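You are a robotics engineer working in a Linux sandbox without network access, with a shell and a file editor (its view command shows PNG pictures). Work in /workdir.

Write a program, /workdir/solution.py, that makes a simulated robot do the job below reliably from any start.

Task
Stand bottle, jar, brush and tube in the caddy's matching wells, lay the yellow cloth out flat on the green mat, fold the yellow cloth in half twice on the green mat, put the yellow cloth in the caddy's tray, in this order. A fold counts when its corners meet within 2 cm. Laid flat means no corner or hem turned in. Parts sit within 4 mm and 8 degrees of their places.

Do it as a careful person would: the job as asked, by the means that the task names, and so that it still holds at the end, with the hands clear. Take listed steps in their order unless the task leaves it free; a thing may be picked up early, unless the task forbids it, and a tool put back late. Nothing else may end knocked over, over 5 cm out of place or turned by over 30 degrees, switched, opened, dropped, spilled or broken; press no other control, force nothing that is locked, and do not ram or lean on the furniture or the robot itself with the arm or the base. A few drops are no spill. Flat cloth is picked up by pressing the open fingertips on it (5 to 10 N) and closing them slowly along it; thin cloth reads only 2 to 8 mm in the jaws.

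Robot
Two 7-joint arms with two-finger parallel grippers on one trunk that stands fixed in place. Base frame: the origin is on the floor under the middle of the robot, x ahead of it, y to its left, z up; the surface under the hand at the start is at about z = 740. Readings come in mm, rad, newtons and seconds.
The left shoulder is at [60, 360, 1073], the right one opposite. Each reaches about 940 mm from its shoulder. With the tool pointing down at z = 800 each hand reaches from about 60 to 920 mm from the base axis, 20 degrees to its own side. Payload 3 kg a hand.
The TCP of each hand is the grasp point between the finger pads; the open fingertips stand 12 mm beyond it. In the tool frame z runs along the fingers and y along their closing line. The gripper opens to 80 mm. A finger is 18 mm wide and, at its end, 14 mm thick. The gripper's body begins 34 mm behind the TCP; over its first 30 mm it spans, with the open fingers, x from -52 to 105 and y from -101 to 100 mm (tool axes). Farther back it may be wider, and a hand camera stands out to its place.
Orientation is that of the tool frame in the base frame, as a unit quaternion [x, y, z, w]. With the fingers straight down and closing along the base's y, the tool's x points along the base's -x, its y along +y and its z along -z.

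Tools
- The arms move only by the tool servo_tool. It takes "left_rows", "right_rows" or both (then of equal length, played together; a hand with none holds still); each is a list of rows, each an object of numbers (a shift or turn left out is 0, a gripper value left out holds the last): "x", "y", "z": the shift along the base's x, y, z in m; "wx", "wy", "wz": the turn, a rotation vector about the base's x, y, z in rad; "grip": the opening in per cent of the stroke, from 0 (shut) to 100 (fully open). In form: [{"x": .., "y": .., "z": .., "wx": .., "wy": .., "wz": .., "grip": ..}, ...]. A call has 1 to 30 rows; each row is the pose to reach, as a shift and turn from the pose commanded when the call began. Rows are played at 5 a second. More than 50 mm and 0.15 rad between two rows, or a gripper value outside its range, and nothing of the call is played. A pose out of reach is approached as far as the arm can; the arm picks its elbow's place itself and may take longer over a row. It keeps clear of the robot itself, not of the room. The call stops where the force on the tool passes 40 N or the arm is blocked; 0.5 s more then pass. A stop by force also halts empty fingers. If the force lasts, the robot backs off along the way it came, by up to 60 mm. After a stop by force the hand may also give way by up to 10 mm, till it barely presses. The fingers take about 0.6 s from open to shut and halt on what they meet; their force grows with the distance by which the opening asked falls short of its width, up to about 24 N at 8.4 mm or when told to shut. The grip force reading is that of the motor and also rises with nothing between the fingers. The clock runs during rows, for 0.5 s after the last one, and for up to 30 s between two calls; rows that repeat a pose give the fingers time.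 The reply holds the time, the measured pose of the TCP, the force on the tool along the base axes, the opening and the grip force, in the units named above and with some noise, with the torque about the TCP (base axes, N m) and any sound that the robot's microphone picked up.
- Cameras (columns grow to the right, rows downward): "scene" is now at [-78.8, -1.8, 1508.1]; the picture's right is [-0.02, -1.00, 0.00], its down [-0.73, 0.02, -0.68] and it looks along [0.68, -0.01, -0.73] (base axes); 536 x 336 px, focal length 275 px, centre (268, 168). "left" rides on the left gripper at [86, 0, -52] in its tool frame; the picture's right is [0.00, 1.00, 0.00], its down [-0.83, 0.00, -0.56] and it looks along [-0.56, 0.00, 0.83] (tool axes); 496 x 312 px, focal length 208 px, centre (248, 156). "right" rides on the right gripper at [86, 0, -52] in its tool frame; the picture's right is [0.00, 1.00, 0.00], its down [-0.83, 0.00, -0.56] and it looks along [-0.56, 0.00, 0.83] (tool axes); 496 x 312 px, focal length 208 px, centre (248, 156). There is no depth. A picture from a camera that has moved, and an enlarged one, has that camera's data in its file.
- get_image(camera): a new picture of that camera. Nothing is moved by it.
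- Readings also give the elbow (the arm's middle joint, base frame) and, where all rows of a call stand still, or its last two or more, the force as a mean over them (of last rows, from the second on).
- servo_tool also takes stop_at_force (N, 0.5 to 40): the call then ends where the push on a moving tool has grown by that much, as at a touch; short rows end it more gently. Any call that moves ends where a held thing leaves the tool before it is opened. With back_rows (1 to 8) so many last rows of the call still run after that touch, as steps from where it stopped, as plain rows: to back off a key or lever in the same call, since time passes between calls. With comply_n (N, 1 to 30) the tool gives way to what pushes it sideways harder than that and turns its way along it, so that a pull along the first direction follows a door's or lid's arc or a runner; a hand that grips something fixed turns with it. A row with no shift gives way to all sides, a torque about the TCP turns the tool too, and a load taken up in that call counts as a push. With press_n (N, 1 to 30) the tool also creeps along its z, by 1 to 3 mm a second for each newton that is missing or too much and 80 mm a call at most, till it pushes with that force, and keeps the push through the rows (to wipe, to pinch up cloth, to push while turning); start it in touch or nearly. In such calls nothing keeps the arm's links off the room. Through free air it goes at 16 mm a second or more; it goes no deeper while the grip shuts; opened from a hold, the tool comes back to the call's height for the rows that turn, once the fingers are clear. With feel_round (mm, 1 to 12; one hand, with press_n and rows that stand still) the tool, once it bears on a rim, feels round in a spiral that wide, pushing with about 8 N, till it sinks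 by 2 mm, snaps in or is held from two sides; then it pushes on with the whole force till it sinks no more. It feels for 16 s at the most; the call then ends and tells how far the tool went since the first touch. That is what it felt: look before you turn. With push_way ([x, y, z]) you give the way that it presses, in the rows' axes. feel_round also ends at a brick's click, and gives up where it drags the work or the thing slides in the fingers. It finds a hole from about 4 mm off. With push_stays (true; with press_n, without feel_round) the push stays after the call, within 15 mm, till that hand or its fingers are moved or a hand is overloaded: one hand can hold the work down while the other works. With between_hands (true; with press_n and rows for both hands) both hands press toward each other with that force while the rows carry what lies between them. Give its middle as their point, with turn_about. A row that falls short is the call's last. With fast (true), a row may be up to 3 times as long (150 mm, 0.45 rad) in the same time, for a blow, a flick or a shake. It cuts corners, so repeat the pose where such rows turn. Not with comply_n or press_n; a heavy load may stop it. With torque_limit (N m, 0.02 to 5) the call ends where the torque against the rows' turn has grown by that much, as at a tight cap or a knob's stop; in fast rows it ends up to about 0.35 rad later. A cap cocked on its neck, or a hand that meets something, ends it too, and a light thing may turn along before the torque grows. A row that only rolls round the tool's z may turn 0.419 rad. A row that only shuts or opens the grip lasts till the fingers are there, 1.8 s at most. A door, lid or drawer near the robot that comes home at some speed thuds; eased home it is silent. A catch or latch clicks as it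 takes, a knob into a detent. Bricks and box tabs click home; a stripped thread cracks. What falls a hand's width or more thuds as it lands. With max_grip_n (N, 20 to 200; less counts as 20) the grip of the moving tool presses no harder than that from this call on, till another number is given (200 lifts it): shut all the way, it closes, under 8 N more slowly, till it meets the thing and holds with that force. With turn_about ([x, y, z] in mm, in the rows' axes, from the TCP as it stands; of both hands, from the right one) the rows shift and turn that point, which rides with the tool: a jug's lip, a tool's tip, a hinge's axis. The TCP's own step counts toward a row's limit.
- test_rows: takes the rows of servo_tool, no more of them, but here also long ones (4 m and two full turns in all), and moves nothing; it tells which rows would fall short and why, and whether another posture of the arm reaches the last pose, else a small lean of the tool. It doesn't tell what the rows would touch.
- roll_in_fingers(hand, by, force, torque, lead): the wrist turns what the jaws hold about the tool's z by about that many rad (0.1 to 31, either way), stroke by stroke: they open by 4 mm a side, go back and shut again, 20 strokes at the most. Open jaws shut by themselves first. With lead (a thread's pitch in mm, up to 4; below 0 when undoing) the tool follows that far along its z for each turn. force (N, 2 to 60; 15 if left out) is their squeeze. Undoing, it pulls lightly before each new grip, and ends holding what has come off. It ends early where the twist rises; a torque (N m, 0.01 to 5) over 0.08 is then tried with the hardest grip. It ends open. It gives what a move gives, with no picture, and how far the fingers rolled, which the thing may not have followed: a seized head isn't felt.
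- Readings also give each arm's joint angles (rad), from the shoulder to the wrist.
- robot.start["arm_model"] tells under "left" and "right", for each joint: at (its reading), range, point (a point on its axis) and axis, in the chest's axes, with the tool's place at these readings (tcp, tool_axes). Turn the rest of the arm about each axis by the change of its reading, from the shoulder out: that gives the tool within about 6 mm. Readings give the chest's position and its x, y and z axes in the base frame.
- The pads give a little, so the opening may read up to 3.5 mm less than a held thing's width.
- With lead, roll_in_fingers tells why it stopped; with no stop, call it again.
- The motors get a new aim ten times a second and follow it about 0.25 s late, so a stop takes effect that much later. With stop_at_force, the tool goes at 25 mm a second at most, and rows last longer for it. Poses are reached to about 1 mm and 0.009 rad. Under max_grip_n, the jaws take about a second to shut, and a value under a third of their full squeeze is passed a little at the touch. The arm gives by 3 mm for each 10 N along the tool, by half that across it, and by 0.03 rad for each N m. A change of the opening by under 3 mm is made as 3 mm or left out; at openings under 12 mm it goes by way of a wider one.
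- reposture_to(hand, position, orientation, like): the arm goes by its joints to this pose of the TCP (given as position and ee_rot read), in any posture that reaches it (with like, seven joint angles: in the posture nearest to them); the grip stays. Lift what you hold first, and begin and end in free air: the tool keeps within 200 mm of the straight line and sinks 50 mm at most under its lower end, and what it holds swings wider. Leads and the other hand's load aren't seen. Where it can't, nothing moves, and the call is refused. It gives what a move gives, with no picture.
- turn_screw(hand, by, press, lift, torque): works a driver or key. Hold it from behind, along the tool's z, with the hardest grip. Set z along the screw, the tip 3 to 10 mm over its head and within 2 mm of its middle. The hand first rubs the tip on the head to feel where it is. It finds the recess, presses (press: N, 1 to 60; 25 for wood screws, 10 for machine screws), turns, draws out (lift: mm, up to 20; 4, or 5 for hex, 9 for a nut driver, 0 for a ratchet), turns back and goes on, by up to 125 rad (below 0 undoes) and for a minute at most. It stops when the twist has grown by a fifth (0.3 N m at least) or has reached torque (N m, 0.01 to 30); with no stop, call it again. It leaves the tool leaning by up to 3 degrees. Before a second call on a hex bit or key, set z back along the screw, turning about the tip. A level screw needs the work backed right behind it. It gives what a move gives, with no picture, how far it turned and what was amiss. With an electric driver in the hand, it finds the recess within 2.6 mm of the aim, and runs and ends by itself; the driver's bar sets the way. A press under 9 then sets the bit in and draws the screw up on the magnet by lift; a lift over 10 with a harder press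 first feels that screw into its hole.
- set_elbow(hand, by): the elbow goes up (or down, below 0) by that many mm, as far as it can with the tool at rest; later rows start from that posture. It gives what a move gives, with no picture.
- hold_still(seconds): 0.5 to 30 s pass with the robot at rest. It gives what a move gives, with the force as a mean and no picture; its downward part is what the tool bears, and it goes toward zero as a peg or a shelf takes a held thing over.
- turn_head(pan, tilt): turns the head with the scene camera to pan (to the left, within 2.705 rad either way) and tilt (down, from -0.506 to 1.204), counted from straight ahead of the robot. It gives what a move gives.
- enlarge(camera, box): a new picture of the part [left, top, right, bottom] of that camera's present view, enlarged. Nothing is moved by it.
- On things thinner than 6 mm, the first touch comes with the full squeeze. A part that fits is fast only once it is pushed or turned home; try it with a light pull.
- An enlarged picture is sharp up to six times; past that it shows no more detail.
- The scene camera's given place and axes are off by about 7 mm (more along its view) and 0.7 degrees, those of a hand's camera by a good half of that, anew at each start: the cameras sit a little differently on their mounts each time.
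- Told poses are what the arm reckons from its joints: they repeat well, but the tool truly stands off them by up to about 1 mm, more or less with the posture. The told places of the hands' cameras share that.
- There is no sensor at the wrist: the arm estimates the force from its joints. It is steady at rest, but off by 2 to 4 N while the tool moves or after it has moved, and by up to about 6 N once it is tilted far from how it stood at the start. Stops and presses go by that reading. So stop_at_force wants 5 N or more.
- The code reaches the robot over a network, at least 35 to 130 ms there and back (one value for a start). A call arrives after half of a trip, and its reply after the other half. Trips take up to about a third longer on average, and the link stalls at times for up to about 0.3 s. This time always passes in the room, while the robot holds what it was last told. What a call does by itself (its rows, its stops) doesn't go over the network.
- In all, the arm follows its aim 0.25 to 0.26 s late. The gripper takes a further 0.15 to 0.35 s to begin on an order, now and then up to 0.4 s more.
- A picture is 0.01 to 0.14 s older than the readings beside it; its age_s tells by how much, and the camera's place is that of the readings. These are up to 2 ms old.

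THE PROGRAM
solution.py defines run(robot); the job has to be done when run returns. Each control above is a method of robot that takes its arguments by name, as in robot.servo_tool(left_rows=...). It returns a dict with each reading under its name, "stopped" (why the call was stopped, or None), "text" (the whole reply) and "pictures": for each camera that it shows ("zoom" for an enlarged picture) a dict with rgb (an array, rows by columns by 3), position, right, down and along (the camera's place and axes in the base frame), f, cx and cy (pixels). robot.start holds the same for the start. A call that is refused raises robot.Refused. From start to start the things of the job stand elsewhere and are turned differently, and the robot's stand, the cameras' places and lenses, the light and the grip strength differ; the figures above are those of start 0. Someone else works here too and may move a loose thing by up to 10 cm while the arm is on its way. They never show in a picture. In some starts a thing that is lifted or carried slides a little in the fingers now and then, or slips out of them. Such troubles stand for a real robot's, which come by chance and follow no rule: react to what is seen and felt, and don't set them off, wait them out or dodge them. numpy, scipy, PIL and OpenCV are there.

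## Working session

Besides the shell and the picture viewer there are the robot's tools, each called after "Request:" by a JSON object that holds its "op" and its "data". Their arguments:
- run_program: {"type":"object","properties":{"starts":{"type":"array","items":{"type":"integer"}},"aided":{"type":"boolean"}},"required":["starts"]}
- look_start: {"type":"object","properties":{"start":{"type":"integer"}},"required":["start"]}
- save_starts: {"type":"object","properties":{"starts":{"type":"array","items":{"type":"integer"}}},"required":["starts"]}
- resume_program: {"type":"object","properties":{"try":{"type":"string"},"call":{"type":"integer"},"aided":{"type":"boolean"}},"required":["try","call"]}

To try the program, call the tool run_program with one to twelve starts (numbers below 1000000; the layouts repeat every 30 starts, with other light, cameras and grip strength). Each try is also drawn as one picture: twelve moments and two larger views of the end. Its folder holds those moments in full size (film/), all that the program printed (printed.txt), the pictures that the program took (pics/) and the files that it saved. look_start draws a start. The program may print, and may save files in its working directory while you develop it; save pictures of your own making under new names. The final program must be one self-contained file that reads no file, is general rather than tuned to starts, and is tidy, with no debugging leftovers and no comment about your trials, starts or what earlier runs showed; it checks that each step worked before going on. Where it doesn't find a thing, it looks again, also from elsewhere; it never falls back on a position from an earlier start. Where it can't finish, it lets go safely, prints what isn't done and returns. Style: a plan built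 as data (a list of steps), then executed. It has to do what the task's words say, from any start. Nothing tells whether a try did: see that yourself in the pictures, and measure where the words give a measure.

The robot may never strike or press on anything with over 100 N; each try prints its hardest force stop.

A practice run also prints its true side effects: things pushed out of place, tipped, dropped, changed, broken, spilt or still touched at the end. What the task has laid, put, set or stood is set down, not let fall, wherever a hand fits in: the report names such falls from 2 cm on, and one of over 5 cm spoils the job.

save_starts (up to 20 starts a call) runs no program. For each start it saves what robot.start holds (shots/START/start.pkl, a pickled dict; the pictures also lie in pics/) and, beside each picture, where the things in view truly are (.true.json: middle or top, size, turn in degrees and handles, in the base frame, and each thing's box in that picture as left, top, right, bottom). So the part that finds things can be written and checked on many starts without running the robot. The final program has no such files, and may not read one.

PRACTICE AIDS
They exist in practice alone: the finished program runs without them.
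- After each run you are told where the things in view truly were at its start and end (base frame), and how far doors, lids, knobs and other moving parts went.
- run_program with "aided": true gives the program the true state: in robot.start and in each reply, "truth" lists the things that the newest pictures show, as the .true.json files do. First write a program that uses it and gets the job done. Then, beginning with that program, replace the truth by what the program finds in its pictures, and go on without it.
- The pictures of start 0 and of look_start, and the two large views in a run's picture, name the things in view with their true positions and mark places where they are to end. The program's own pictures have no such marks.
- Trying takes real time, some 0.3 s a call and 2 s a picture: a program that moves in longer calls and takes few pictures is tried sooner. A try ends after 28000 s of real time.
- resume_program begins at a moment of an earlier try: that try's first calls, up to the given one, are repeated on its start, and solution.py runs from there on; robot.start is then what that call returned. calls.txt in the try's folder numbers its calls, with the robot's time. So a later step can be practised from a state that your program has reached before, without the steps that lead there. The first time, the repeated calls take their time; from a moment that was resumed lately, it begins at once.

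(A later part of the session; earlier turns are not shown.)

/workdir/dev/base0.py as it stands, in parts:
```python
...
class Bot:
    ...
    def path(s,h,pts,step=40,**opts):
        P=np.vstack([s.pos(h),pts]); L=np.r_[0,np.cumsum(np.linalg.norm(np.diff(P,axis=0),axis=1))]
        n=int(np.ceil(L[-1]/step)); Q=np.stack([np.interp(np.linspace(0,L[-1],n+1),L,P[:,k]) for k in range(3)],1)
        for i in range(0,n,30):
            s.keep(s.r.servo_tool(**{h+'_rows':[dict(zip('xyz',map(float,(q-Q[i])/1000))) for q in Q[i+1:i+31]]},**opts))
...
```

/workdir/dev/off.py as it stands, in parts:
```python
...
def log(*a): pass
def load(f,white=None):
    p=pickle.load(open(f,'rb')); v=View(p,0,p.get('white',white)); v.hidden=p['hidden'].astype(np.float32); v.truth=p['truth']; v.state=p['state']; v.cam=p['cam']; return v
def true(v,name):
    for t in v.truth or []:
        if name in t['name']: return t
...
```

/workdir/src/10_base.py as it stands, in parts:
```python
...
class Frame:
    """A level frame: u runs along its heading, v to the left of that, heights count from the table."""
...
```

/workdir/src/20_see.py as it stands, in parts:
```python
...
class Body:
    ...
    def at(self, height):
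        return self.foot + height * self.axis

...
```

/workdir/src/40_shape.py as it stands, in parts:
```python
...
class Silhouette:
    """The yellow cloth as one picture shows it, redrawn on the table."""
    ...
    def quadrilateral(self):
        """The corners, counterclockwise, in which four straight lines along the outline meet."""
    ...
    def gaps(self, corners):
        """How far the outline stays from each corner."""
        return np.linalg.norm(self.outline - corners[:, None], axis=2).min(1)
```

```bash
cd /workdir && cat runs/056_start17/log.txt | grep -v "fills [bj]" | cut -c1-200 | tail -50
```

```text
 fills tube 0.22 {'centre': [577.0, 179.0, 780.0], 'tilt': 16, 'yaw': -44.0}
 found tube [577.4, 179.4, 782.9] 14 -106 0.37 up [577.7, 173.9, 745.8] 0.54 {'centre': [577.0, 179.0, 780.0], 'tilt': 16, 'yaw': -44.0}
 unwound left 1159.7 [-1.4, -1.2, 1.6, 2.2, 1.3, 1.4, 0.4]
 unwound left 1165.4 [-0.2, 0.2, 0.5, 2.3, -0.2, 0.7, -0.2]
 unwound left 1170.5 [-1.0, 1.2, 1.5, 2.1, -1.3, 1.4, -1.0]
 fills tube 0.12 {'centre': [577.0, 179.0, 780.0], 'tilt': 16, 'yaw': -44.0}
 found tube [577.6, 177.7, 779.4] 12 -90 0.28 up [575.2, 174.5, 745.4] 0.54 {'centre': [577.0, 179.0, 780.0], 'tilt': 16, 'yaw': -44.0}
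DONE 1170.5 find the mat, the caddy and the items
 unwound left 1180.2 [1.8, -1.3, -1.3, 2.4, -1.2, 1.5, -1.0]
 unwound left 1186.0 [0.3, -0.4, 0.1, 2.8, 0.1, 0.8, -0.4]
caddy 0.18 -0.12 5.49 0.49
 fills tube 0.22 {'centre': [577.0, 179.0, 780.0], 'tilt': 16, 'yaw': -44.0}
 found tube [579.0, 179.3, 782.3] 15 -106 0.38 up [578.4, 173.7, 745.3] 0.52 {'centre': [577.0, 179.0, 780.0], 'tilt': 16, 'yaw': -44.0}
 unwound left 1196.5 [-0.2, 0.2, 0.5, 2.3, -0.1, 0.7, -0.2]
 unwound left 1201.8 [-1.0, 1.2, 1.5, 2.1, -1.3, 1.3, -1.0]
 fills tube 0.14 {'centre': [577.0, 179.0, 780.0], 'tilt': 16, 'yaw': -44.0}
 found tube [577.0, 177.8, 778.8] 14 -93 0.3 up [575.3, 174.1, 746.0] 0.52 {'centre': [577.0, 179.0, 780.0], 'tilt': 16, 'yaw': -44.0}
ACT raise tube 25.0 [576.8, 172.5, 800.7, -0.0, -0.0, -1.6] [644.5, 381.5, 797.0, 0.0, 0.2, 1.5] 0
 grip 20.6 23.7
 way 10.0 [50.2, 232.3] [34.2, 34.2, 34.2, 18.5, 7.2, 7.2, 7.2, 7.2]
STOP 1226.1 stopped in row 5 (left hand): the force on the tool changed by as much as was asked; the c
 unwound left 1234.7 [-0.8, -1.1, 1.3, 2.6, 1.1, 1.3, 0.4]
 unwound left 1240.0 [0.3, -0.4, 0.1, 2.8, 0.0, 0.8, -0.4]
caddy 0.04 0.4 5.5 0.58
 fills tube 0.13 {'centre': [644.0, 378.0, 774.0], 'tilt': 0, 'yaw': 133.0}
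 found tube [639.7, 377.7, 780.5] 7 -146 0.35 up [641.7, 379.1, 744.0] 0.89 {'centre': [644.0, 378.0, 774.0], 'tilt': 0, 'yaw': 133.0}
 unwound left 1252.7 [-0.5, 0.3, 0.4, 2.2, -0.2, 0.7, -0.2]
 fills tube 0.06 {'centre': [644.0, 378.0, 774.0], 'tilt': 0, 'yaw': 133.0}
 found tube [643.4, 378.7, 775.7] 1 169 0.13 up [643.2, 378.8, 741.1] 1.0 {'centre': [644.0, 378.0, 774.0], 'tilt': 0, 'yaw': 133.0}
SETBACK 1255.6 leave all items in the : the tube does not stand in its well ['check']
 unwound left 1261.3 [-0.8, -1.1, 1.3, 2.6, 1.1, 1.3, 0.4]
 unwound left 1266.6 [0.3, -0.4, 0.1, 2.8, 0.0, 0.8, -0.4]
caddy 0.27 0.35 5.5 0.6
 fills tube 0.14 {'centre': [644.0, 378.0, 774.0], 'tilt': 0, 'yaw': 133.0}
 found tube [639.4, 377.8, 780.7] 7 -146 0.35 up [641.3, 379.1, 743.8] 0.9 {'centre': [644.0, 378.0, 774.0], 'tilt': 0, 'yaw': 133.0}
 unwound left 1279.2 [-0.5, 0.3, 0.4, 2.2, -0.2, 0.7, -0.2]
 fills tube 0.06 {'centre': [644.0, 378.0, 774.0], 'tilt': 0, 'yaw': 133.0}
 found tube [643.6, 377.9, 773.5] 4 148 0.12 up [642.5, 379.1, 742.5] 0.97 {'centre': [644.0, 378.0, 774.0], 'tilt': 0, 'yaw': 133.0}
attitude tube True 10.0 [0.0, -0.0, -0.8]
well tube [0.6, -0.9, 0.0] 0.49 0.74
 stands tube [643.7, 378.3, 774.5] 0.12 {'centre': [644.0, 378.0, 774.0], 'tilt': 0, 'yaw': 133.0}
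 grip 21.0 23.7
 way 10.0 [47.4, 235.3] [10.0, 10.0, 10.0, 10.0, 15.3, 37.0, 37.0, 37.0]
STOP 1303.8 stopped in row 9 (left hand): the force on the tool changed by as much as was asked; the c
 down tube [-0.4, 0.1, 0.4] [0.7, 0.2, 0.6]
 unwound left 1313.4 [-0.8, -1.1, 1.3, 2.6, 1.1, 1.3, 0.5]
 unwound left 1318.8 [0.3, -0.4, 0.1, 2.8, 0.1, 0.8, -0.4]
caddy -0.49 -0.39 5.5 0.54
 fills tube 0.76 {'centre': [577.0, 187.0, 778.0], 'tilt': 0, 'yaw': 133.0}
DONE 1321.9 leave all items in their wells
```

```bash
cd /workdir && cat dev/lay.py; python dev/lay.py 054 | cut -c1-1200; ls dev
```

```text
# dev/lay.py RUN: actions and, per survey, area + corner offsets (^ over, _ under)
import sys,re,glob,ast,numpy as np
for run in sys.argv[1:2]:
  for d in sorted(glob.glob(f'/workdir/runs/{run}_*'),key=lambda d:int(re.findall(r'start(\d+)',d)[0])):
    if sys.argv[2:] and re.findall(r'start(\d+)',d)[0] not in sys.argv[2:]: continue
    o=[];tc=None;new=False;n=''
    for l in open(d+'/log.txt'):
        w=l.split()
        if l.startswith('ACT'): o.append(w[1].upper() if 'iron' not in l else 'i'+w[1][-1]); new=True
        elif 'TRUE survey' in l: tc=np.array(ast.literal_eval(re.search(r'\[\[.*\]\]',l)[0])); n=w[2]
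        elif l.startswith(' shape') and new:
            new=False; a=int(w[-1]); t=f'{n}:{a}'
            if l.startswith(' shape [') and a>480:
                q=np.array(ast.literal_eval(re.search(r'\[\[.*?\]\]',l)[0])); D=np.linalg.norm(tc[:,None,:2]-q[None],axis=2)
                t+=''.join(' %s%s%d'%('abcd'[k],'^' if tc[D[:,k].argmin(),2]>2 else '_',D[:,k].min()) for k in (range(2) if 'FLIP' in [x for x in o if x[0] not in '[i'][-1:] else range(4)) if D[:,k].min()>14)
            o.append('['+t+']')
        elif l.startswith('STOP') and '40 N' in l: o.append('**40N@'+w[1])
        elif l.startswith('SETBACK') and 'check_' not in l: o.append('!'+l.split(' : ')[1][:22].replace(' ','_'))
        elif l.startswith('DONE') and 'cloth' in l and 'find' not in l: o.append('=%s@%.0f\n    '%({'lay':'FLAT','put':'TRAY'}.get(w[2],'FOLD2' if 'again' in l else 'FOLD1'),float(w[1])))
    print(d.split('start')[-1]+':',' '.join(o))
0: SPREAD [#45:628 b_15 c_75 d^26] NEAR [#53:791 a^48 b_19 d^19] in [#58:771 a^33 d^15] SIDE [#64:845 b^21] in [#68:822 b^27] SIDE [#74:785 c^41 d^15] in [#78:795 c^33] FLIP [#83:558 b_15] NEAR [#93:832 b_20] in [#97:841] =FLAT@670
     =FOLD1@715
     =FOLD2@782
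     SPREAD [#154:372] SPREAD [#166:596 b_44 c_117 d_16] NEAR !an_arm_fell_short_of_i [#172:177] SPREAD !an_arm_fell_short_of_i [#181:176]
1: !stopped_in_row_7_(left SPREAD [#50:531] NEAR [#60:859] =FLAT@386
     =FOLD1@430
     =FOLD2@494
     =TRAY@549
     SPREAD [#124:593] NEAR [#130:847] =FLAT@726
     =FOLD1@770
     =FOLD2@835
     =TRAY@888
     SPREAD [#188:346] SPREAD [#200:466]
2: SPREAD [#43:517] NEAR [#49:821 c_81] in [#52:834 c_79] FLIP [#57:520 b^33] NEAR !an_arm_fell_short_of_i [#65:236] SPREAD !a_tip_of_the_cloth_lie [#70:385] SPREAD [#83:415] SPREAD [#99:620] NEAR [#107:842 c_69] in [#109:840 c_69] FLIP [#116:524] NEAR [#124:871] =FLAT@884
     =FOLD1@928
     =FOLD2@996
     =TRAY@1053
     SPREAD [#186:537 b_61 c_41 d_14]
3: SPREAD [#52:636 a_28 c^125 d^18] NEAR [#58:733 a_52 c_28 d_77] in [#64:775 a_62 c_21 d_70] FLIP [#69:541 b^18] NEAR [#79:851 b^15 d^59] in [#82:825 b^14] SIDE [#90:855 a^15] =FLAT@653
     =FOLD1@699
     =FOLD2@767
     =TRAY@824
     SPREAD [#150:459] NEAR [#156:709 b_22 c^100 d_26] in [#161:805] SIDE [#167:821] in [#169:821] SIDE [#175:746 b_19 c^55]
6: SPREAD [#46:672 c_151 d_35] NEAR [#54:724 c_49 d_18] in [#60:816] SIDE [#66:842] =FLAT@468
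     =FOLD1@512
     =FOLD2@578
     =TRAY@632
     SPREAD !a_tip_of_the_cloth_lie [#124:379] SPREAD [#136:633 b_23 c^132] NEAR [#142:746 b_16 c_65 d^18] in [#147:815 d^15] SIDE [#153:838] =FLAT@944
     =FOLD1@988
     =FOLD2@1054
     =TRAY@1110
    
7: !stopped_in_row_7_(left SPREAD [#48:574] NEAR [#56:813 c^55] in [#61:806 c^53] FLIP [#66:516 a^100] NEAR [#80:834] =FLAT@557
     =FOLD1@601
     =FOLD2@668
     SPREAD [#137:564 a_25 b^21 c_99 d_39] NEAR !the_cloth_is_no_longer [#141:564 a_24 b^22 c_98 d_39] NEAR !the_cloth_is_no_longer [#145:565 a_25 b^22 c_99 d_38] NEAR !the_cloth_is_no_longer [#149:563 a_24 b^21 c_100 d_41] NEAR !the_cloth_is_no_longer [#153:564 a_25 b^22 c_99 d_38] NEAR !the_cloth_is_no_longer [#157:563 a_25 b^22 c_98 d_42] SPREAD [#171:544] NEAR [#177:792 a^21] in [#182:816] SIDE !the_cloth_lies_out_of_ [#184:816] NEAR [#190:756 a^17 b^34 c_14]
8: SPREAD [#43:481 a^39 b_20 c_90 d_18] NEAR [#51:844] =FLAT@344
     =FOLD1@387
     =FOLD2@452
     =TRAY@506
     SPREAD [#111:548 a_97 c^69 d_59] SPREAD !a_tip_of_the_cloth_lie [#120:472] SPREAD [#136:387] SPREAD !a_tip_of_the_cloth_lie [#145:262] SPREAD [#159:616 a_22 c_131 d_16] NEAR [#165:765 a_37 d_42] in [#171:797 a_38]
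11: !stopped_in_row_7_(left RAISE !the_brush_does_not_sta RAISE !stopped_in_row_12_(lef RAISE !the_brush_does_not_sta [#69:193] SPREAD [#81:455] SPREAD [#93:396] SPREAD !stopped_in_row_18_(rig [#104:217] SPREAD [#116:499] SPREAD !a_tip_of_the_cloth_lie [#121:312] SPREAD !a_tip_of_the_cloth_lie [#126:335] SPREAD !a_tip_of_the_cloth_lie [#131:302] SPREAD [#145:648 b_34 c_29 d^20] SPREAD [#157:500 a^24 b_28 c_105 d^14]
14: SPREAD [#43:703 c_115] NEAR [#49:836 d^14] =FLAT@304
     =FOLD1@350
     =FOLD2@418
     =TRAY@474
     SPREAD [#109:635 c_105 d^19] NEAR [#115:815 d_56] in [#120:804 d_54] FLIP [#127:553 a^14] NEAR [#135:850] =FLAT@780
     =FOLD1@825
     !an_arm_fell_short_of_i SPREAD [#170:378] SPREAD [#184:566 b_31 c_40] NEAR [#190:718 b^23 c^32]
17: SPREAD [#43:664 a_29 b_16 c_113 d^23] NEAR [#49:684 a^31 c^44 d^18] in [#56:813] SIDE !the_cloth_lies_out_of_ [#60:813] NEAR [#66:812 c^19] in [#73:813] SIDE [#79:827] in [#86:807 d^22] SIDE [#94:769 a^24 d^34] in [#98:823 a^17] SPREAD [#110:397] SPREAD !a_tip_of_the_cloth_lie [#119:613 b^20 c^122 d_30] NEAR [#127:848] in [#129:848] =FLAT@955
     =FOLD1@1001
     =FOLD2@1068
     =TRAY@1131
    
20: !stopped_in_row_5_(left !the_bottle_does_not_st SPREAD [#48:423] NEAR [#56:839 a^36] in [#61:850] =FLAT@401
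     =FOLD1@444
     =FOLD2@512
     SPREAD !a_tip_of_the_cloth_lie [#115:213] SPREAD !an_arm_fell_short_of_i [#122:237] SPREAD [#134:559 b_64 c^162] SPREAD [#146:277] SPREAD [#158:516] SPREAD [#170:332] SPREAD [#182:632 b^27 c^67 d^21]
24: SPREAD [#45:634 b_26 c^67] NEAR [#53:756 b^19 c_66] in [#56:775 b^15 c_58 d^14] FLIP [#61:506 b^36] NEAR !the_cloth_lies_out_of_ [#67:506 b^37 c^125 d_70] NEAR !the_cloth_lies_out_of_ [#71:505 b^39 c^125 d_71] SPREAD [#83:650 a_26 c_84 d_33] SPREAD [#95:536 a_25 b^69 c^22] SPREAD !a_tip_of_the_cloth_lie [#104:824 a^26 b_25 d^16] SPREAD [#116:362] SPREAD [#128:694 c^82] NEAR [#134:812 a^18 c_50] in [#137:832 c_49] FLIP [#142:570] NEAR [#150:853 d_14] in [#152:853] SIDE [#160:856 c^15] =FLAT@1129
    
air.py
arms.py
base0.py
build.sh
callof.py
chain.py
dbg.py
ed.py
edge.py
f1.py
f2.py
f3.py
f4.py
f5.py
fd.py
first.py
fo.py
hand.py
ids.py
ik.py
last.sh
lay.py
lib1.py
lib2.py
mock.py
mock_script.py
mock_script_full.py
mock_script_iron.py
off.py
old
pads.py
pm.py
pushed.py
pv.py
px.py
sets.py
sheet.py
si.py
stub.py
sum.py
throws.py
tucks.py
tz.py
vc.py
vn.py
vo.py
vs.py
vt.py
vv.py
x_clamp.py
x_cloth.py
x_data.py
x_drop.py
x_edge.py
x_flat.py
x_fold.py
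x_fold2.py
x_gap.py
x_iron.py
x_items.py
x_lib.py
x_pinch.py
x_reach.py
x_rest.py
x_rub.py
x_shake.py
x_tray.py
x_unfold.py
```

```bash
cd /workdir && cat dev/off.py; grep -B1 -A1 -h "^ sharp" runs/054_*/log.txt | grep -v "^--" | sed -e 's/.*sides/sides/' -e 's/meet.*area/area/' | cut -c1-170 | paste - - - | cut -c1-260; python dev/fo.py 054
```

```text
# offline helpers: from off import *
import glob,pickle,os,sys
_src=''.join(open(f).read() for f in sorted(glob.glob('/workdir/src/*.py')))
exec(_src)
np.set_printoptions(precision=1,suppress=True,linewidth=170)
def log(*a): pass
def load(f,white=None):
    p=pickle.load(open(f,'rb')); v=View(p,0,p.get('white',white)); v.hidden=p['hidden'].astype(np.float32); v.truth=p['truth']; v.state=p['state']; v.cam=p['cam']; return v
def true(v,name):
    for t in v.truth or []:
        if name in t['name']: return t
def save(name,im): cv2.imwrite('/workdir/tmp/'+name+'.png',np.clip(im,0,255).astype(np.uint8)[...,::-1] if im.ndim==3 else np.clip(im,0,255).astype(np.uint8))
def tile(ims,cols,name='s',w=None):
    ims=[np.dstack([i]*3) if i.ndim==2 else i for i in ims]
    if w: ims=[cv2.resize(np.float32(i),(w,int(w*i.shape[0]/i.shape[1])),interpolation=cv2.INTER_AREA if w<i.shape[1] else cv2.INTER_CUBIC) for i in ims]
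    H=max(i.shape[0] for i in ims); W=max(i.shape[1] for i in ims); out=np.zeros((H*-(-len(ims)//cols),W*cols,3))
    for k,i in enumerate(ims): out[k//cols*H:k//cols*H+i.shape[0],k%cols*W:k%cols*W+i.shape[1]]=i
    save(name,out)
sides [287.0, 291.0, 298.0, 282.0] stray 7 gaps [4.0, 4.0, 0.0, 6.0] trueoff [10.0, 4.0, 4.0, 7.0] area 841	 sharp [71.9, 75.5, 69.8, 74.5]	DONE 669.7 lay the cloth out flat on the mat
sides [293.0, 294.0, 290.0, 296.0] stray 11 gaps [9.0, 5.0, 5.0, 11.0] trueoff [6.0, 6.0, 5.0, 10.0] area 859	 sharp [67.2, 72.4, 67.7, 69.3]	DONE 385.9 lay the cloth out flat on the mat
sides [287.0, 292.0, 297.0, 283.0] stray 8 gaps [3.0, 7.0, 1.0, 2.0] trueoff [11.0, 7.0, 5.0, 5.0] area 847	 sharp [69.8, 70.3, 75.0, 75.0]	DONE 725.5 lay the cloth out flat on the mat
sides [284.0, 289.0, 290.0, 290.0] stray 7 gaps [3.0, 6.0, 4.0, 2.0] trueoff [2.0, 9.0, 6.0, 13.0] area 836	 sharp [72.9, 71.4, 68.8, 74.5]	DONE 303.8 lay the cloth out flat on the mat
sides [299.0, 291.0, 287.0, 287.0] stray 8 gaps [8.0, 9.0, 5.0, 2.0] trueoff [11.0, 8.0, 4.0, 5.0] area 850	 sharp [65.6, 70.3, 70.3, 69.8]	DONE 780.2 lay the cloth out flat on the mat
sides [285.0, 290.0, 280.0, 287.0] stray 12 gaps [0.0, 2.0, 15.0, 2.0] trueoff [6.0, 4.0, 20.0, 2.0] area 812	 sharp [70.8, 74.0, 63.0, 78.1]	SETBACK 444.1 lay the cloth out flat : a corner of the cloth is turned in ['check_flat']
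sides [291.0, 278.0, 277.0, 291.0] stray 8 gaps [4.0, 4.0, 3.0, 2.0] trueoff [6.0, 3.0, 9.0, 7.0] area 813	 sharp [71.4, 72.9, 64.1, 77.1]	SETBACK 516.9 lay the cloth out flat : a corner of the cloth is turned in ['check_flat']
sides [289.0, 289.0, 291.0, 294.0] stray 5 gaps [3.0, 6.0, 2.0, 2.0] trueoff [7.0, 12.0, 5.0, 8.0] area 848	 sharp [64.1, 77.1, 72.4, 68.8]	SETBACK 947.5 lay the cloth out flat : a corner of the cloth is turned in ['check_flat']
sides [289.0, 288.0, 291.0, 294.0] stray 5 gaps [3.0, 6.0, 2.0, 2.0] trueoff [7.0, 12.0, 5.0, 9.0] area 848	 sharp [68.8, 77.1, 71.9, 69.3]	DONE 954.7 lay the cloth out flat on the mat
sides [294.0, 293.0, 294.0, 296.0] stray 5 gaps [2.0, 5.0, 2.0, 5.0] trueoff [3.0, 3.0, 1.0, 9.0] area 871	 sharp [70.8, 71.4, 78.6, 67.7]	DONE 883.9 lay the cloth out flat on the mat
sides [293.0, 283.0, 294.0, 294.0] stray 7 gaps [7.0, 3.0, 3.0, 5.0] trueoff [13.0, 10.0, 3.0, 7.0] area 850	 sharp [74.0, 76.0, 69.3, 71.4]	DONE 400.7 lay the cloth out flat on the mat
sides [294.0, 287.0, 288.0, 296.0] stray 7 gaps [2.0, 10.0, 2.0, 10.0] trueoff [2.0, 10.0, 8.0, 14.0] area 853	 sharp [70.8, 66.1, 69.3, 64.1]	SETBACK 1068.2 lay the cloth out flat : a corner of the cloth is turned in ['check_flat']
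sides [293.0, 287.0, 288.0, 296.0] stray 7 gaps [3.0, 10.0, 2.0, 9.0] trueoff [3.0, 10.0, 8.0, 14.0] area 853	 sharp [70.8, 66.1, 68.8, 64.1]	SETBACK 1075.5 lay the cloth out flat : a corner of the cloth is turned in ['check_flat']
sides [295.0, 293.0, 287.0, 290.0] stray 7 gaps [6.0, 1.0, 3.0, 2.0] trueoff [9.0, 6.0, 15.0, 4.0] area 856	 sharp [70.8, 75.0, 74.0, 68.2]	DONE 1128.7 lay the cloth out flat on the mat
sides [296.0, 282.0, 278.0, 290.0] stray 8 gaps [0.0, 12.0, 1.0, 2.0] trueoff [1.0, 15.0, 7.0, 8.0] area 825	 sharp [63.0, 68.2, 75.0, 72.9]	SETBACK 598.8 lay the cloth out flat : a corner of the cloth is turned in ['check_flat']
sides [297.0, 294.0, 291.0, 287.0] stray 9 gaps [11.0, 1.0, 3.0, 6.0] trueoff [15.0, 3.0, 11.0, 2.0] area 855	 sharp [71.4, 73.4, 67.2, 66.7]	DONE 653.3 lay the cloth out flat on the mat
sides [293.0, 277.0, 290.0, 285.0] stray 10 gaps [13.0, 2.0, 4.0, 0.0] trueoff [12.0, 6.0, 5.0, 4.0] area 821	 sharp [72.9, 69.8, 72.4, 69.3]	SETBACK 1088.7 lay the cloth out flat : the cloth lies in pleats ['check_flat']
sides [293.0, 277.0, 290.0, 285.0] stray 10 gaps [13.0, 1.0, 4.0, 0.0] trueoff [12.0, 6.0, 5.0, 4.0] area 821	 sharp [73.4, 69.8, 72.4, 69.3]	SETBACK 1093.7 lay the cloth out flat : the cloth lies in pleats ['check_flat']
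sides [299.0, 287.0, 281.0, 294.0] stray 8 gaps [8.0, 3.0, 7.0, 0.0] trueoff [5.0, 5.0, 7.0, 4.0] area 842	 sharp [70.8, 71.4, 76.0, 69.8]	DONE 468.4 lay the cloth out flat on the mat
sides [290.0, 296.0, 288.0, 283.0] stray 11 gaps [8.0, 2.0, 11.0, 3.0] trueoff [9.0, 4.0, 7.0, 3.0] area 838	 sharp [71.9, 74.0, 69.8, 68.2]	DONE 943.8 lay the cloth out flat on the mat
sides [289.0, 283.0, 288.0, 288.0] stray 8 gaps [2.0, 5.0, 2.0, 3.0] trueoff [3.0, 5.0, 5.0, 2.0] area 834	 sharp [72.9, 67.7, 68.2, 71.9]	DONE 556.6 lay the cloth out flat on the mat
sides [290.0, 288.0, 278.0, 283.0] stray 11 gaps [6.0, 6.0, 6.0, 1.0] trueoff [8.0, 6.0, 4.0, 4.0] area 816	 sharp [68.2, 69.8, 69.3, 71.4]	SETBACK 1084.9 lay the cloth out flat : the cloth lies in pleats ['check_flat']
sides [290.0, 288.0, 278.0, 283.0] stray 12 gaps [6.0, 5.0, 6.0, 1.0] trueoff [8.0, 5.0, 4.0, 5.0] area 816	 sharp [68.8, 69.8, 69.3, 71.4]	SETBACK 1090.2 lay the cloth out flat : the cloth lies in pleats ['check_flat']
sides [288.0, 291.0, 292.0, 290.0] stray 4 gaps [5.0, 3.0, 4.0, 3.0] trueoff [4.0, 5.0, 4.0, 4.0] area 844	 sharp [71.4, 70.8, 71.9, 71.9]	DONE 343.8 lay the cloth out flat on the mat

0: hem -208 #101 v[-229, -216] w 10.8 2.4 g 24.5 8.4 s[-3, 18] #107 meet [18, 28]
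0: hem -209 #117 v[-230, -223] w 3.2 2.8 g 9.1 24.7 s[9, 18] #123 meet [8, 8, 8, 9, 12, 14] | scooped #131 16 | turned #133 19 | drawn #134 23 | intray #136 22 !the cloth does not lie within the tray ['check_put !the cloth does not lie wholly on the mat ['check_q !the sides of the cloth measure 151, 152, 165, 173
1: hem -206 #64 v[-226, -223] w 2.0 2.2 g 24.7 7.1 s[13, 17] #70 meet [8, 12]
1: hem -205 #80 v[-226, -226] w 3.2 3.6 g 11.1 5.3 s[17, 20] #86 meet [7, 11, 12, 12, 17, 18] | scooped #94 18 | turned #96 27 | drawn #97 29 | intray #99 34
1: hem -206 #134 v[-230, -224] w 2.2 2.0 g 5.4 24.2 s[13, 20] #140 meet [6, 7]
1: hem -205 #150 v[-228, -226] w 2.8 3.4 g 24.3 8.7 s[18, 19] #156 meet [3, 4, 7, 9, 13, 14] | scooped #164 16 | turned #166 20 | drawn #167 23 | intray #169 30
2: hem -208 #128 v[-227, -226] w 2.3 2.3 g 11.4 12.5 s[13, 16] #134 meet [6, 11]
2: hem -208 #144 v[-231, -228] w 2.0 3.2 g 42.3 19.0 s[14, 20] #150 meet [3, 5, 5, 6, 6, 7] | scooped #158 8 | turned #160 12 | drawn #161 28 | intray #163 28
3: hem -203 #94 v[-219, -218] w 2.2 2.6 g 9.1 6.4 s[12, 13] #100 meet [4, 23]
3: hem -203 #110 v[-228, -221] w 3.0 3.2 g 9.4 20.5 s[14, 22] #116 meet [8, 9, 11, 19, 22, 26] | scooped #124 26 | turned #126 26 | drawn #127 25 | intray #129 24
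6: hem -203 #70 v[-225, -223] w 2.0 2.4 g 25.1 4.1 s[17, 18] #76 meet [4, 13]
6: hem -203 #86 v[-228, -225] w 2.4 2.8 g 12.6 13.1 s[19, 21] #92 meet [3, 3, 6, 6, 8, 8] | scooped #100 9 | turned #102 10 | drawn #103 14 | intray #105 15
6: hem -203 #157 v[-229, -219] w 2.0 2.4 g 12.7 5.0 s[11, 24] #163 meet [8, 12]
6: hem -204 #173 v[-231, -223] w 2.4 3.2 g 24.9 7.5 s[18, 26] #179 meet [11, 11, 11, 15, 16, 24] | scooped #187 23 | turned #189 21 | drawn #190 20 | intray #192 21
7: hem -203 #84 v[-223, -222] w 2.5 2.2 g 10.8 11.7 s[15, 17] #90 meet [9, 9]
7: hem -203 #100 v[-226, -220] w 2.7 2.8 g 11.7 14.1 s[13, 20] #106 meet [6, 7, 7, 9, 10, 13] | scooped #114 13 | turned #116 21 | drawn #117 28 | intray #119 36 !the cloth does not lie within the tray ['check_put !the cloth does not lie wholly on the mat ['check_q !the sides of the cloth measure 157, 158, 163, 169
8: hem -205 #55 v[-226, -222] w 2.0 2.0 g 17.9 19.8 s[13, 17] #61 meet [9, 9]
8: hem -205 #71 v[-227, -224] w 2.7 2.7 g 19.2 16.2 s[16, 18] #77 meet [6, 7, 7, 7, 7, 8] | scooped #85 11 | turned #87 27 | drawn #88 29 | intray #90 28
14: hem -203 #53 v[-223, -214] w 2.1 1.9 g 26.4 13.2 s[9, 16] #59 meet [11, 16]
14: hem -204 #69 v[-230, -217] w 2.9 2.1 g 25.9 4.7 s[13, 15] #75 meet [8, 13, 14, 23, 32, 34] | scooped #83 34 | turned #85 33 | drawn #86 33 | intray #88 34
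14: hem -202 #139 v[-224, -214] w 2.3 1.9 g 7.9 12.2 s[9, 19] #145 meet [10, 18]
14: hem -203 !an arm fell short of its aim ['fold_again', 'fold' !the cloth does not lie wholly on the mat ['check_h
17: hem -201 #133 v[-223, -216] w 2.1 2.1 g 23.8 23.6 s[11, 17] #139 meet [5, 10]
17: hem -202 #149 v[-226, -224] w 2.8 3.5 g 23.7 10.1 s[19, 20] #155 meet [3, 6, 7, 8, 9, 11] | scooped #166 14 | turned #168 12 | drawn #169 20 | intray #171 21
20: hem -208 #65 v[-232, -230] w 2.0 2.3 g 13.3 12.4 s[18, 19] #71 meet [7, 12]
20: hem -208 #81 v[-228, -227] w 3.1 3.1 g 11.6 14.3 s[15, 16] #87 meet [4, 4, 6, 10, 12, 13] | scooped #95 13 | turned #97 18 | drawn #98 29 | intray #100 27 !the cloth does not lie within the tray ['check_put !the cloth does not lie wholly on the mat ['check_q !the sides of the cloth measure 150, 161, 165, 168
```

```bash
cd /workdir && cat dev/vn.py; python dev/vn.py 054 4 400 0:109 3:102 14:61 8:63 3:118 6:181 14:77 1:88 8:79 7:108 20:89 0:125
```

```text
# dev/vn.py RUN cols width n n ... : plain views with true corners
import sys; sys.path.insert(0,'/workdir/dev')
from off import *
ims=[]
for n in sys.argv[4:]:
    r,n=n.split(':') if ':' in n else ('*',n)
    v=load(glob.glob(f'/workdir/runs/{sys.argv[1]}_start{r}')[0]+'/views/%03d.pkl'%int(n)); t=true(v,'yellow cloth'); im=np.ascontiguousarray(v.rgb.astype(np.uint8))
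    if t:
        for p in v.project(np.array(t['own_corners'])): cv2.circle(im,tuple(int(x) for x in np.clip(p,-9,999)),2,(255,0,0),-1)
    cv2.putText(im,f"#{n}",(4,16),0,.5,(255,0,255),2); ims.append(im)
tile(ims,int(sys.argv[2]),w=int(sys.argv[3]))
```

View /workdir/tmp/s.png

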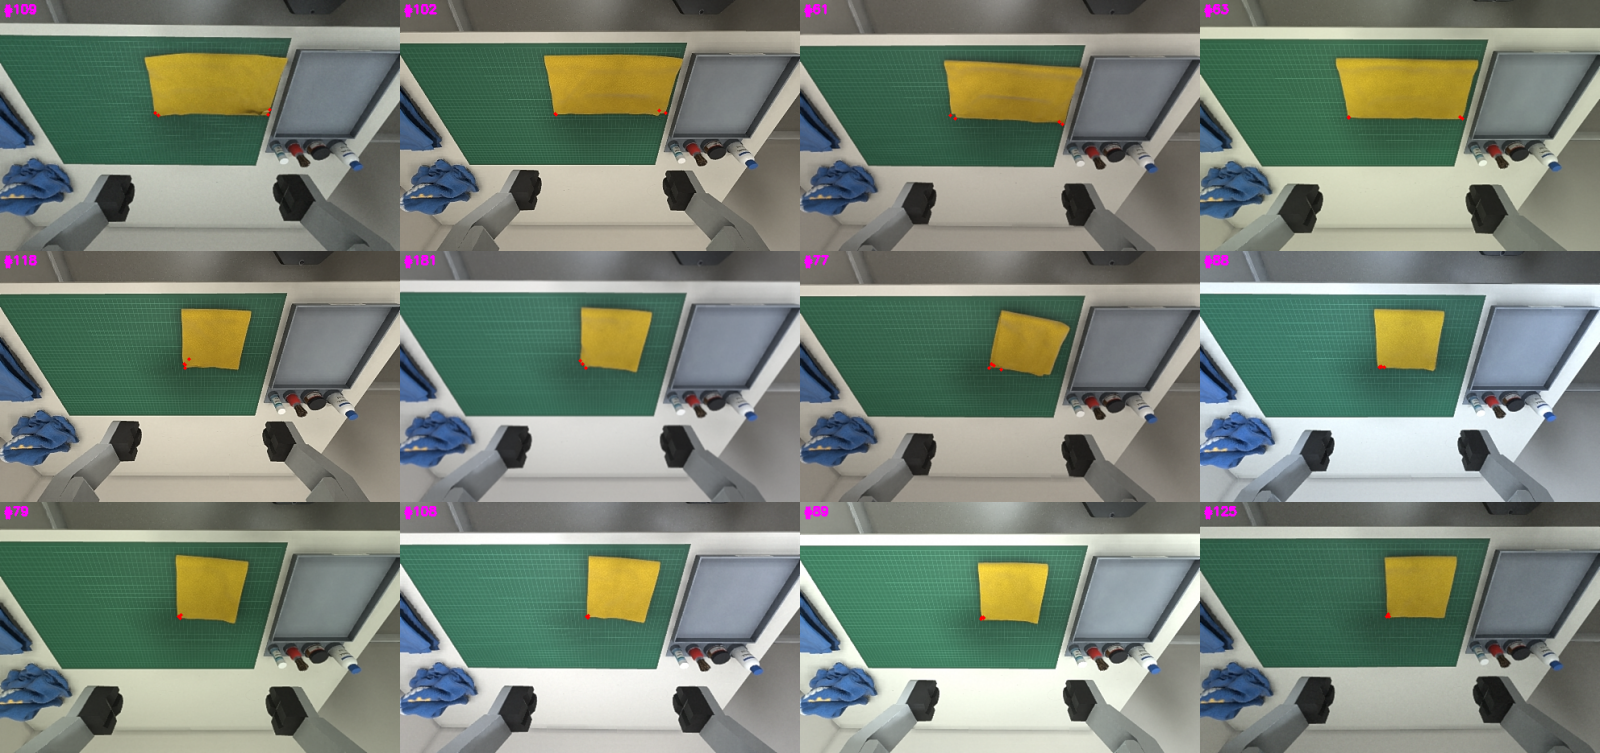

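```bash
cd /workdir && python dev/vn.py 054 4 400 0:110 3:103 14:62 8:64 3:119 6:182 14:78 1:89 8:80 7:109 20:90 0:126
```

```text
(no output)
```

View /workdir/tmp/s.png

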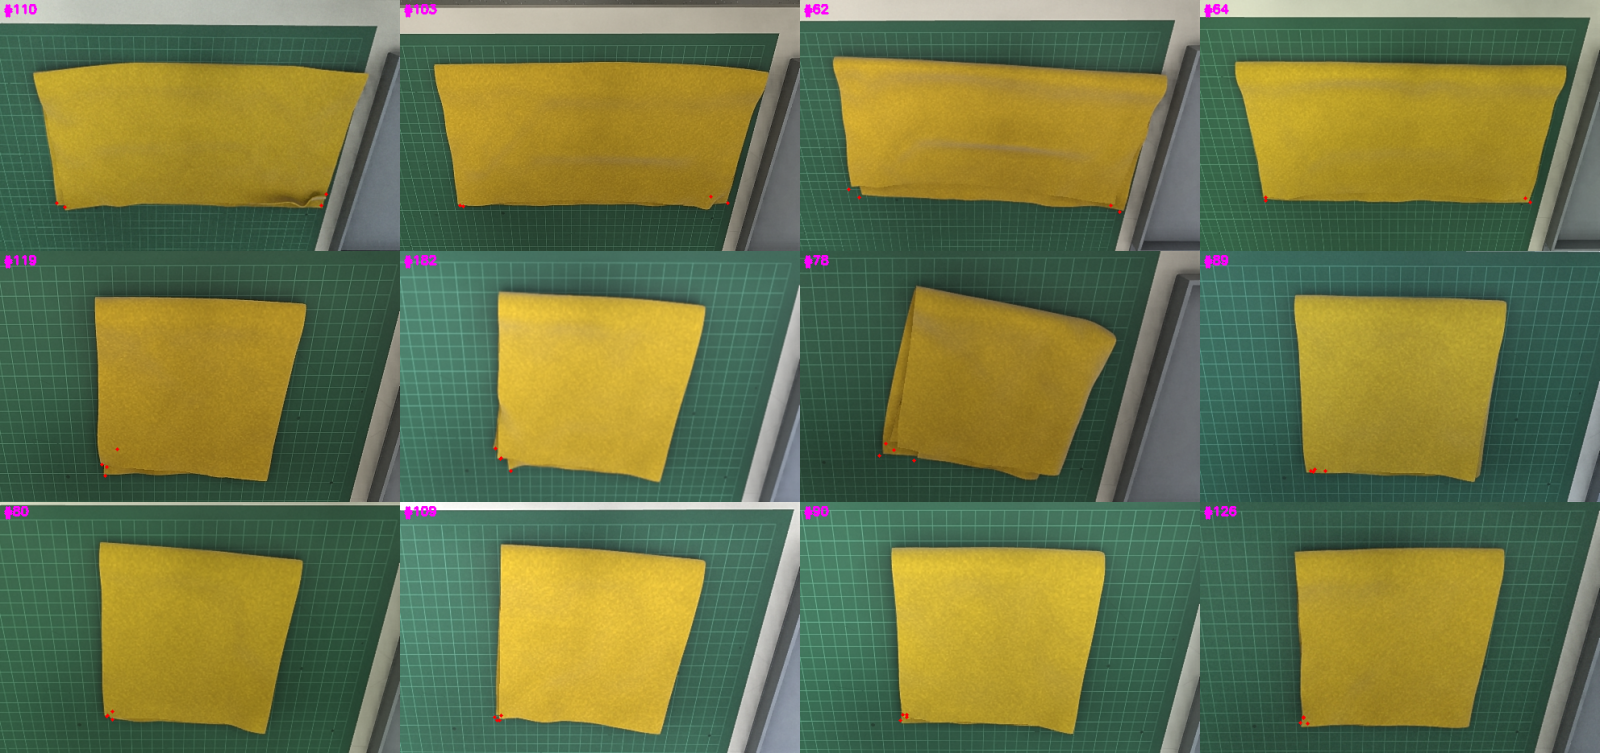

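```bash
cd /workdir && cat > dev/fq.py <<'E'
# dev/fq.py RUN..: outline figures of the survey after each fold against the true meets
import sys,re; sys.path.insert(0,'/workdir/dev')
from off import *
rows=[]
for run in sys.argv[1:]:
  for d in sorted(glob.glob(f'/workdir/runs/{run}_*')):
    armed=False
    for l in open(d+'/log.txt'):
        w=l.split()
        if l.startswith('mat '): m=re.findall(r'-?[\d.]+',l); mat=Frame(np.array([float(m[0]),float(m[1]),740]),np.radians(float(m[3])))
        if l.startswith(' snap folded'): armed=True
        if 'TRUE intray' in l: armed=False
        if armed and 'TRUE survey' in l:
            armed=False; n=int(w[2][1:]); v=load(d+'/views/%03d.pkl'%n); tc=np.array(true(v,'yellow cloth')['own_corners'])
            me=np.sort([np.linalg.norm(tc[i]-tc[j]) for i in range(4) for j in range(i)]); st=1 if me[-1]>200 else 2
            try:
                s=Silhouette(v,mat.at(-150,-80),300,0.5,4); q=s.quadrilateral()
            except Setback: print(d,n,'none'); continue
            q=np.roll(q,-np.argmin(q@(mat.u+mat.v)),0); poly=q[:,:2].astype(np.float32)
            dist=np.array([cv2.pointPolygonTest(poly,(float(x),float(y)),True) for x,y,_ in s.outline])
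            near=[np.linalg.norm(s.outline-c,axis=1)<40 for c in q]
            e=me[1] if st==1 else me[-1]
            rows.append((st,e,f"{st} {d.split('/')[-1]:12} #{n:<4} err {e:3.0f} sides {np.linalg.norm(q-np.roll(q,-1,0),axis=1).round()} gaps {s.gaps(q)[2:].round(1)} in {np.array([dist[k].max() for k in near[2:]]).round(1)} out {np.array([-dist[k].min() for k in near[2:]]).round(1)} stray {np.abs(dist).max():.1f} area {s.area/100:.0f}"))
for r in sorted(rows): print(r[2])
E
python dev/fq.py 054
```

```text
1 054_start1   #143  err   7 sides [297. 147. 299. 145.] gaps [2.1 0.4] in [2.4 0.9] out [2.8 4.2] stray 4.2 area 439
1 054_start7   #93   err   9 sides [298. 142. 291. 146.] gaps [0.8 1.4] in [0.2 1.2] out [3.5 1.5] stray 5.2 area 429
1 054_start8   #64   err   9 sides [296. 147. 293. 144.] gaps [2.1 3.2] in [1.8 2.2] out [2.  0.7] stray 4.5 area 431
1 054_start17  #142  err   9 sides [300. 144. 292. 149.] gaps [1.  0.3] in [1.1 0.8] out [2.1 1.7] stray 2.1 area 436
1 054_start2   #137  err  11 sides [300. 148. 294. 148.] gaps [1.4 0.6] in [0.  0.3] out [6.5 2.9] stray 6.5 area 444
1 054_start20  #74   err  12 sides [298. 148. 293. 147.] gaps [1.8 1.3] in [1.2 1.3] out [1.  2.3] stray 4.3 area 439
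1 054_start6   #166  err  12 sides [297. 149. 290. 144.] gaps [3.6 0.2] in [2.7 0.2] out [2.2 5.8] stray 5.8 area 431
1 054_start1   #73   err  12 sides [299. 147. 294. 147.] gaps [1.7 3.5] in [1.3 3.3] out [1.3 1. ] stray 3.9 area 438
1 054_start6   #79   err  13 sides [298. 146. 292. 145.] gaps [2.4 0.3] in [1.6 0.6] out [0.8 1.4] stray 2.8 area 434
1 054_start14  #62   err  17 sides [297. 144. 301. 145.] gaps [10.1  1.2] in [9.2 1.7] out [0.9 2.7] stray 9.2 area 435
1 054_start14  #148  err  18 sides [297. 144. 297. 148.] gaps [7.2 1.4] in [5.6 1.1] out [2.9 2.4] stray 5.6 area 437
1 054_start3   #103  err  23 sides [299. 148. 293. 146.] gaps [0.7 3.1] in [0.7 2.4] out [1.7 5.8] stray 5.8 area 435
1 054_start0   #110  err  28 sides [298. 146. 290. 145.] gaps [1.8 0.4] in [-0.4 11. ] out [8.1 1.3] stray 11.0 area 430
2 054_start2   #153  err   7 sides [154. 147. 148. 153.] gaps [0.8 1.4] in [1.7 1.1] out [1.8 2.3] stray 2.3 area 228
2 054_start8   #80   err   8 sides [152. 151. 149. 147.] gaps [5.1 1. ] in [3.7 0.3] out [1.  8.1] stray 8.1 area 227
2 054_start6   #95   err   9 sides [154. 151. 147. 146.] gaps [4.1 0.3] in [2.8 0.3] out [1.8 3. ] stray 3.0 area 225
2 054_start17  #158  err  12 sides [154. 144. 150. 149.] gaps [3.8 2. ] in [2.8 0.8] out [0.7 4.3] stray 4.3 area 224
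2 054_start7   #109  err  13 sides [154. 146. 151. 150.] gaps [2.8 0.2] in [2.1 0.3] out [1.9 3.8] stray 3.8 area 227
2 054_start20  #90   err  13 sides [154. 144. 150. 148.] gaps [0.7 0.6] in [0.9 0.3] out [1.5 6.8] stray 6.8 area 225
2 054_start0   #126  err  14 sides [153. 146. 148. 150.] gaps [0.5 1.1] in [0.4 0.9] out [2.2 1.2] stray 3.2 area 223
2 054_start1   #159  err  14 sides [152. 149. 149. 147.] gaps [2.2 0.1] in [1.5 0.6] out [0.5 1.1] stray 2.1 area 223
2 054_start1   #89   err  18 sides [151. 147. 151. 149.] gaps [2.5 0.2] in [1.8 0.6] out [0.7 5. ] stray 5.0 area 226
2 054_start6   #182  err  24 sides [154. 143. 148. 153.] gaps [4.4 0.4] in [4.3 0.4] out [6.4 4.4] stray 6.4 area 225
2 054_start3   #119  err  26 sides [151. 147. 149. 151.] gaps [5.3 0.8] in [5.3 0.3] out [2.8 2.7] stray 5.3 area 225
2 054_start14  #78   err  34 sides [157. 142. 165. 145.] gaps [4.1 7. ] in [3.3 5.8] out [3.1 3.2] stray 5.8 area 231
```

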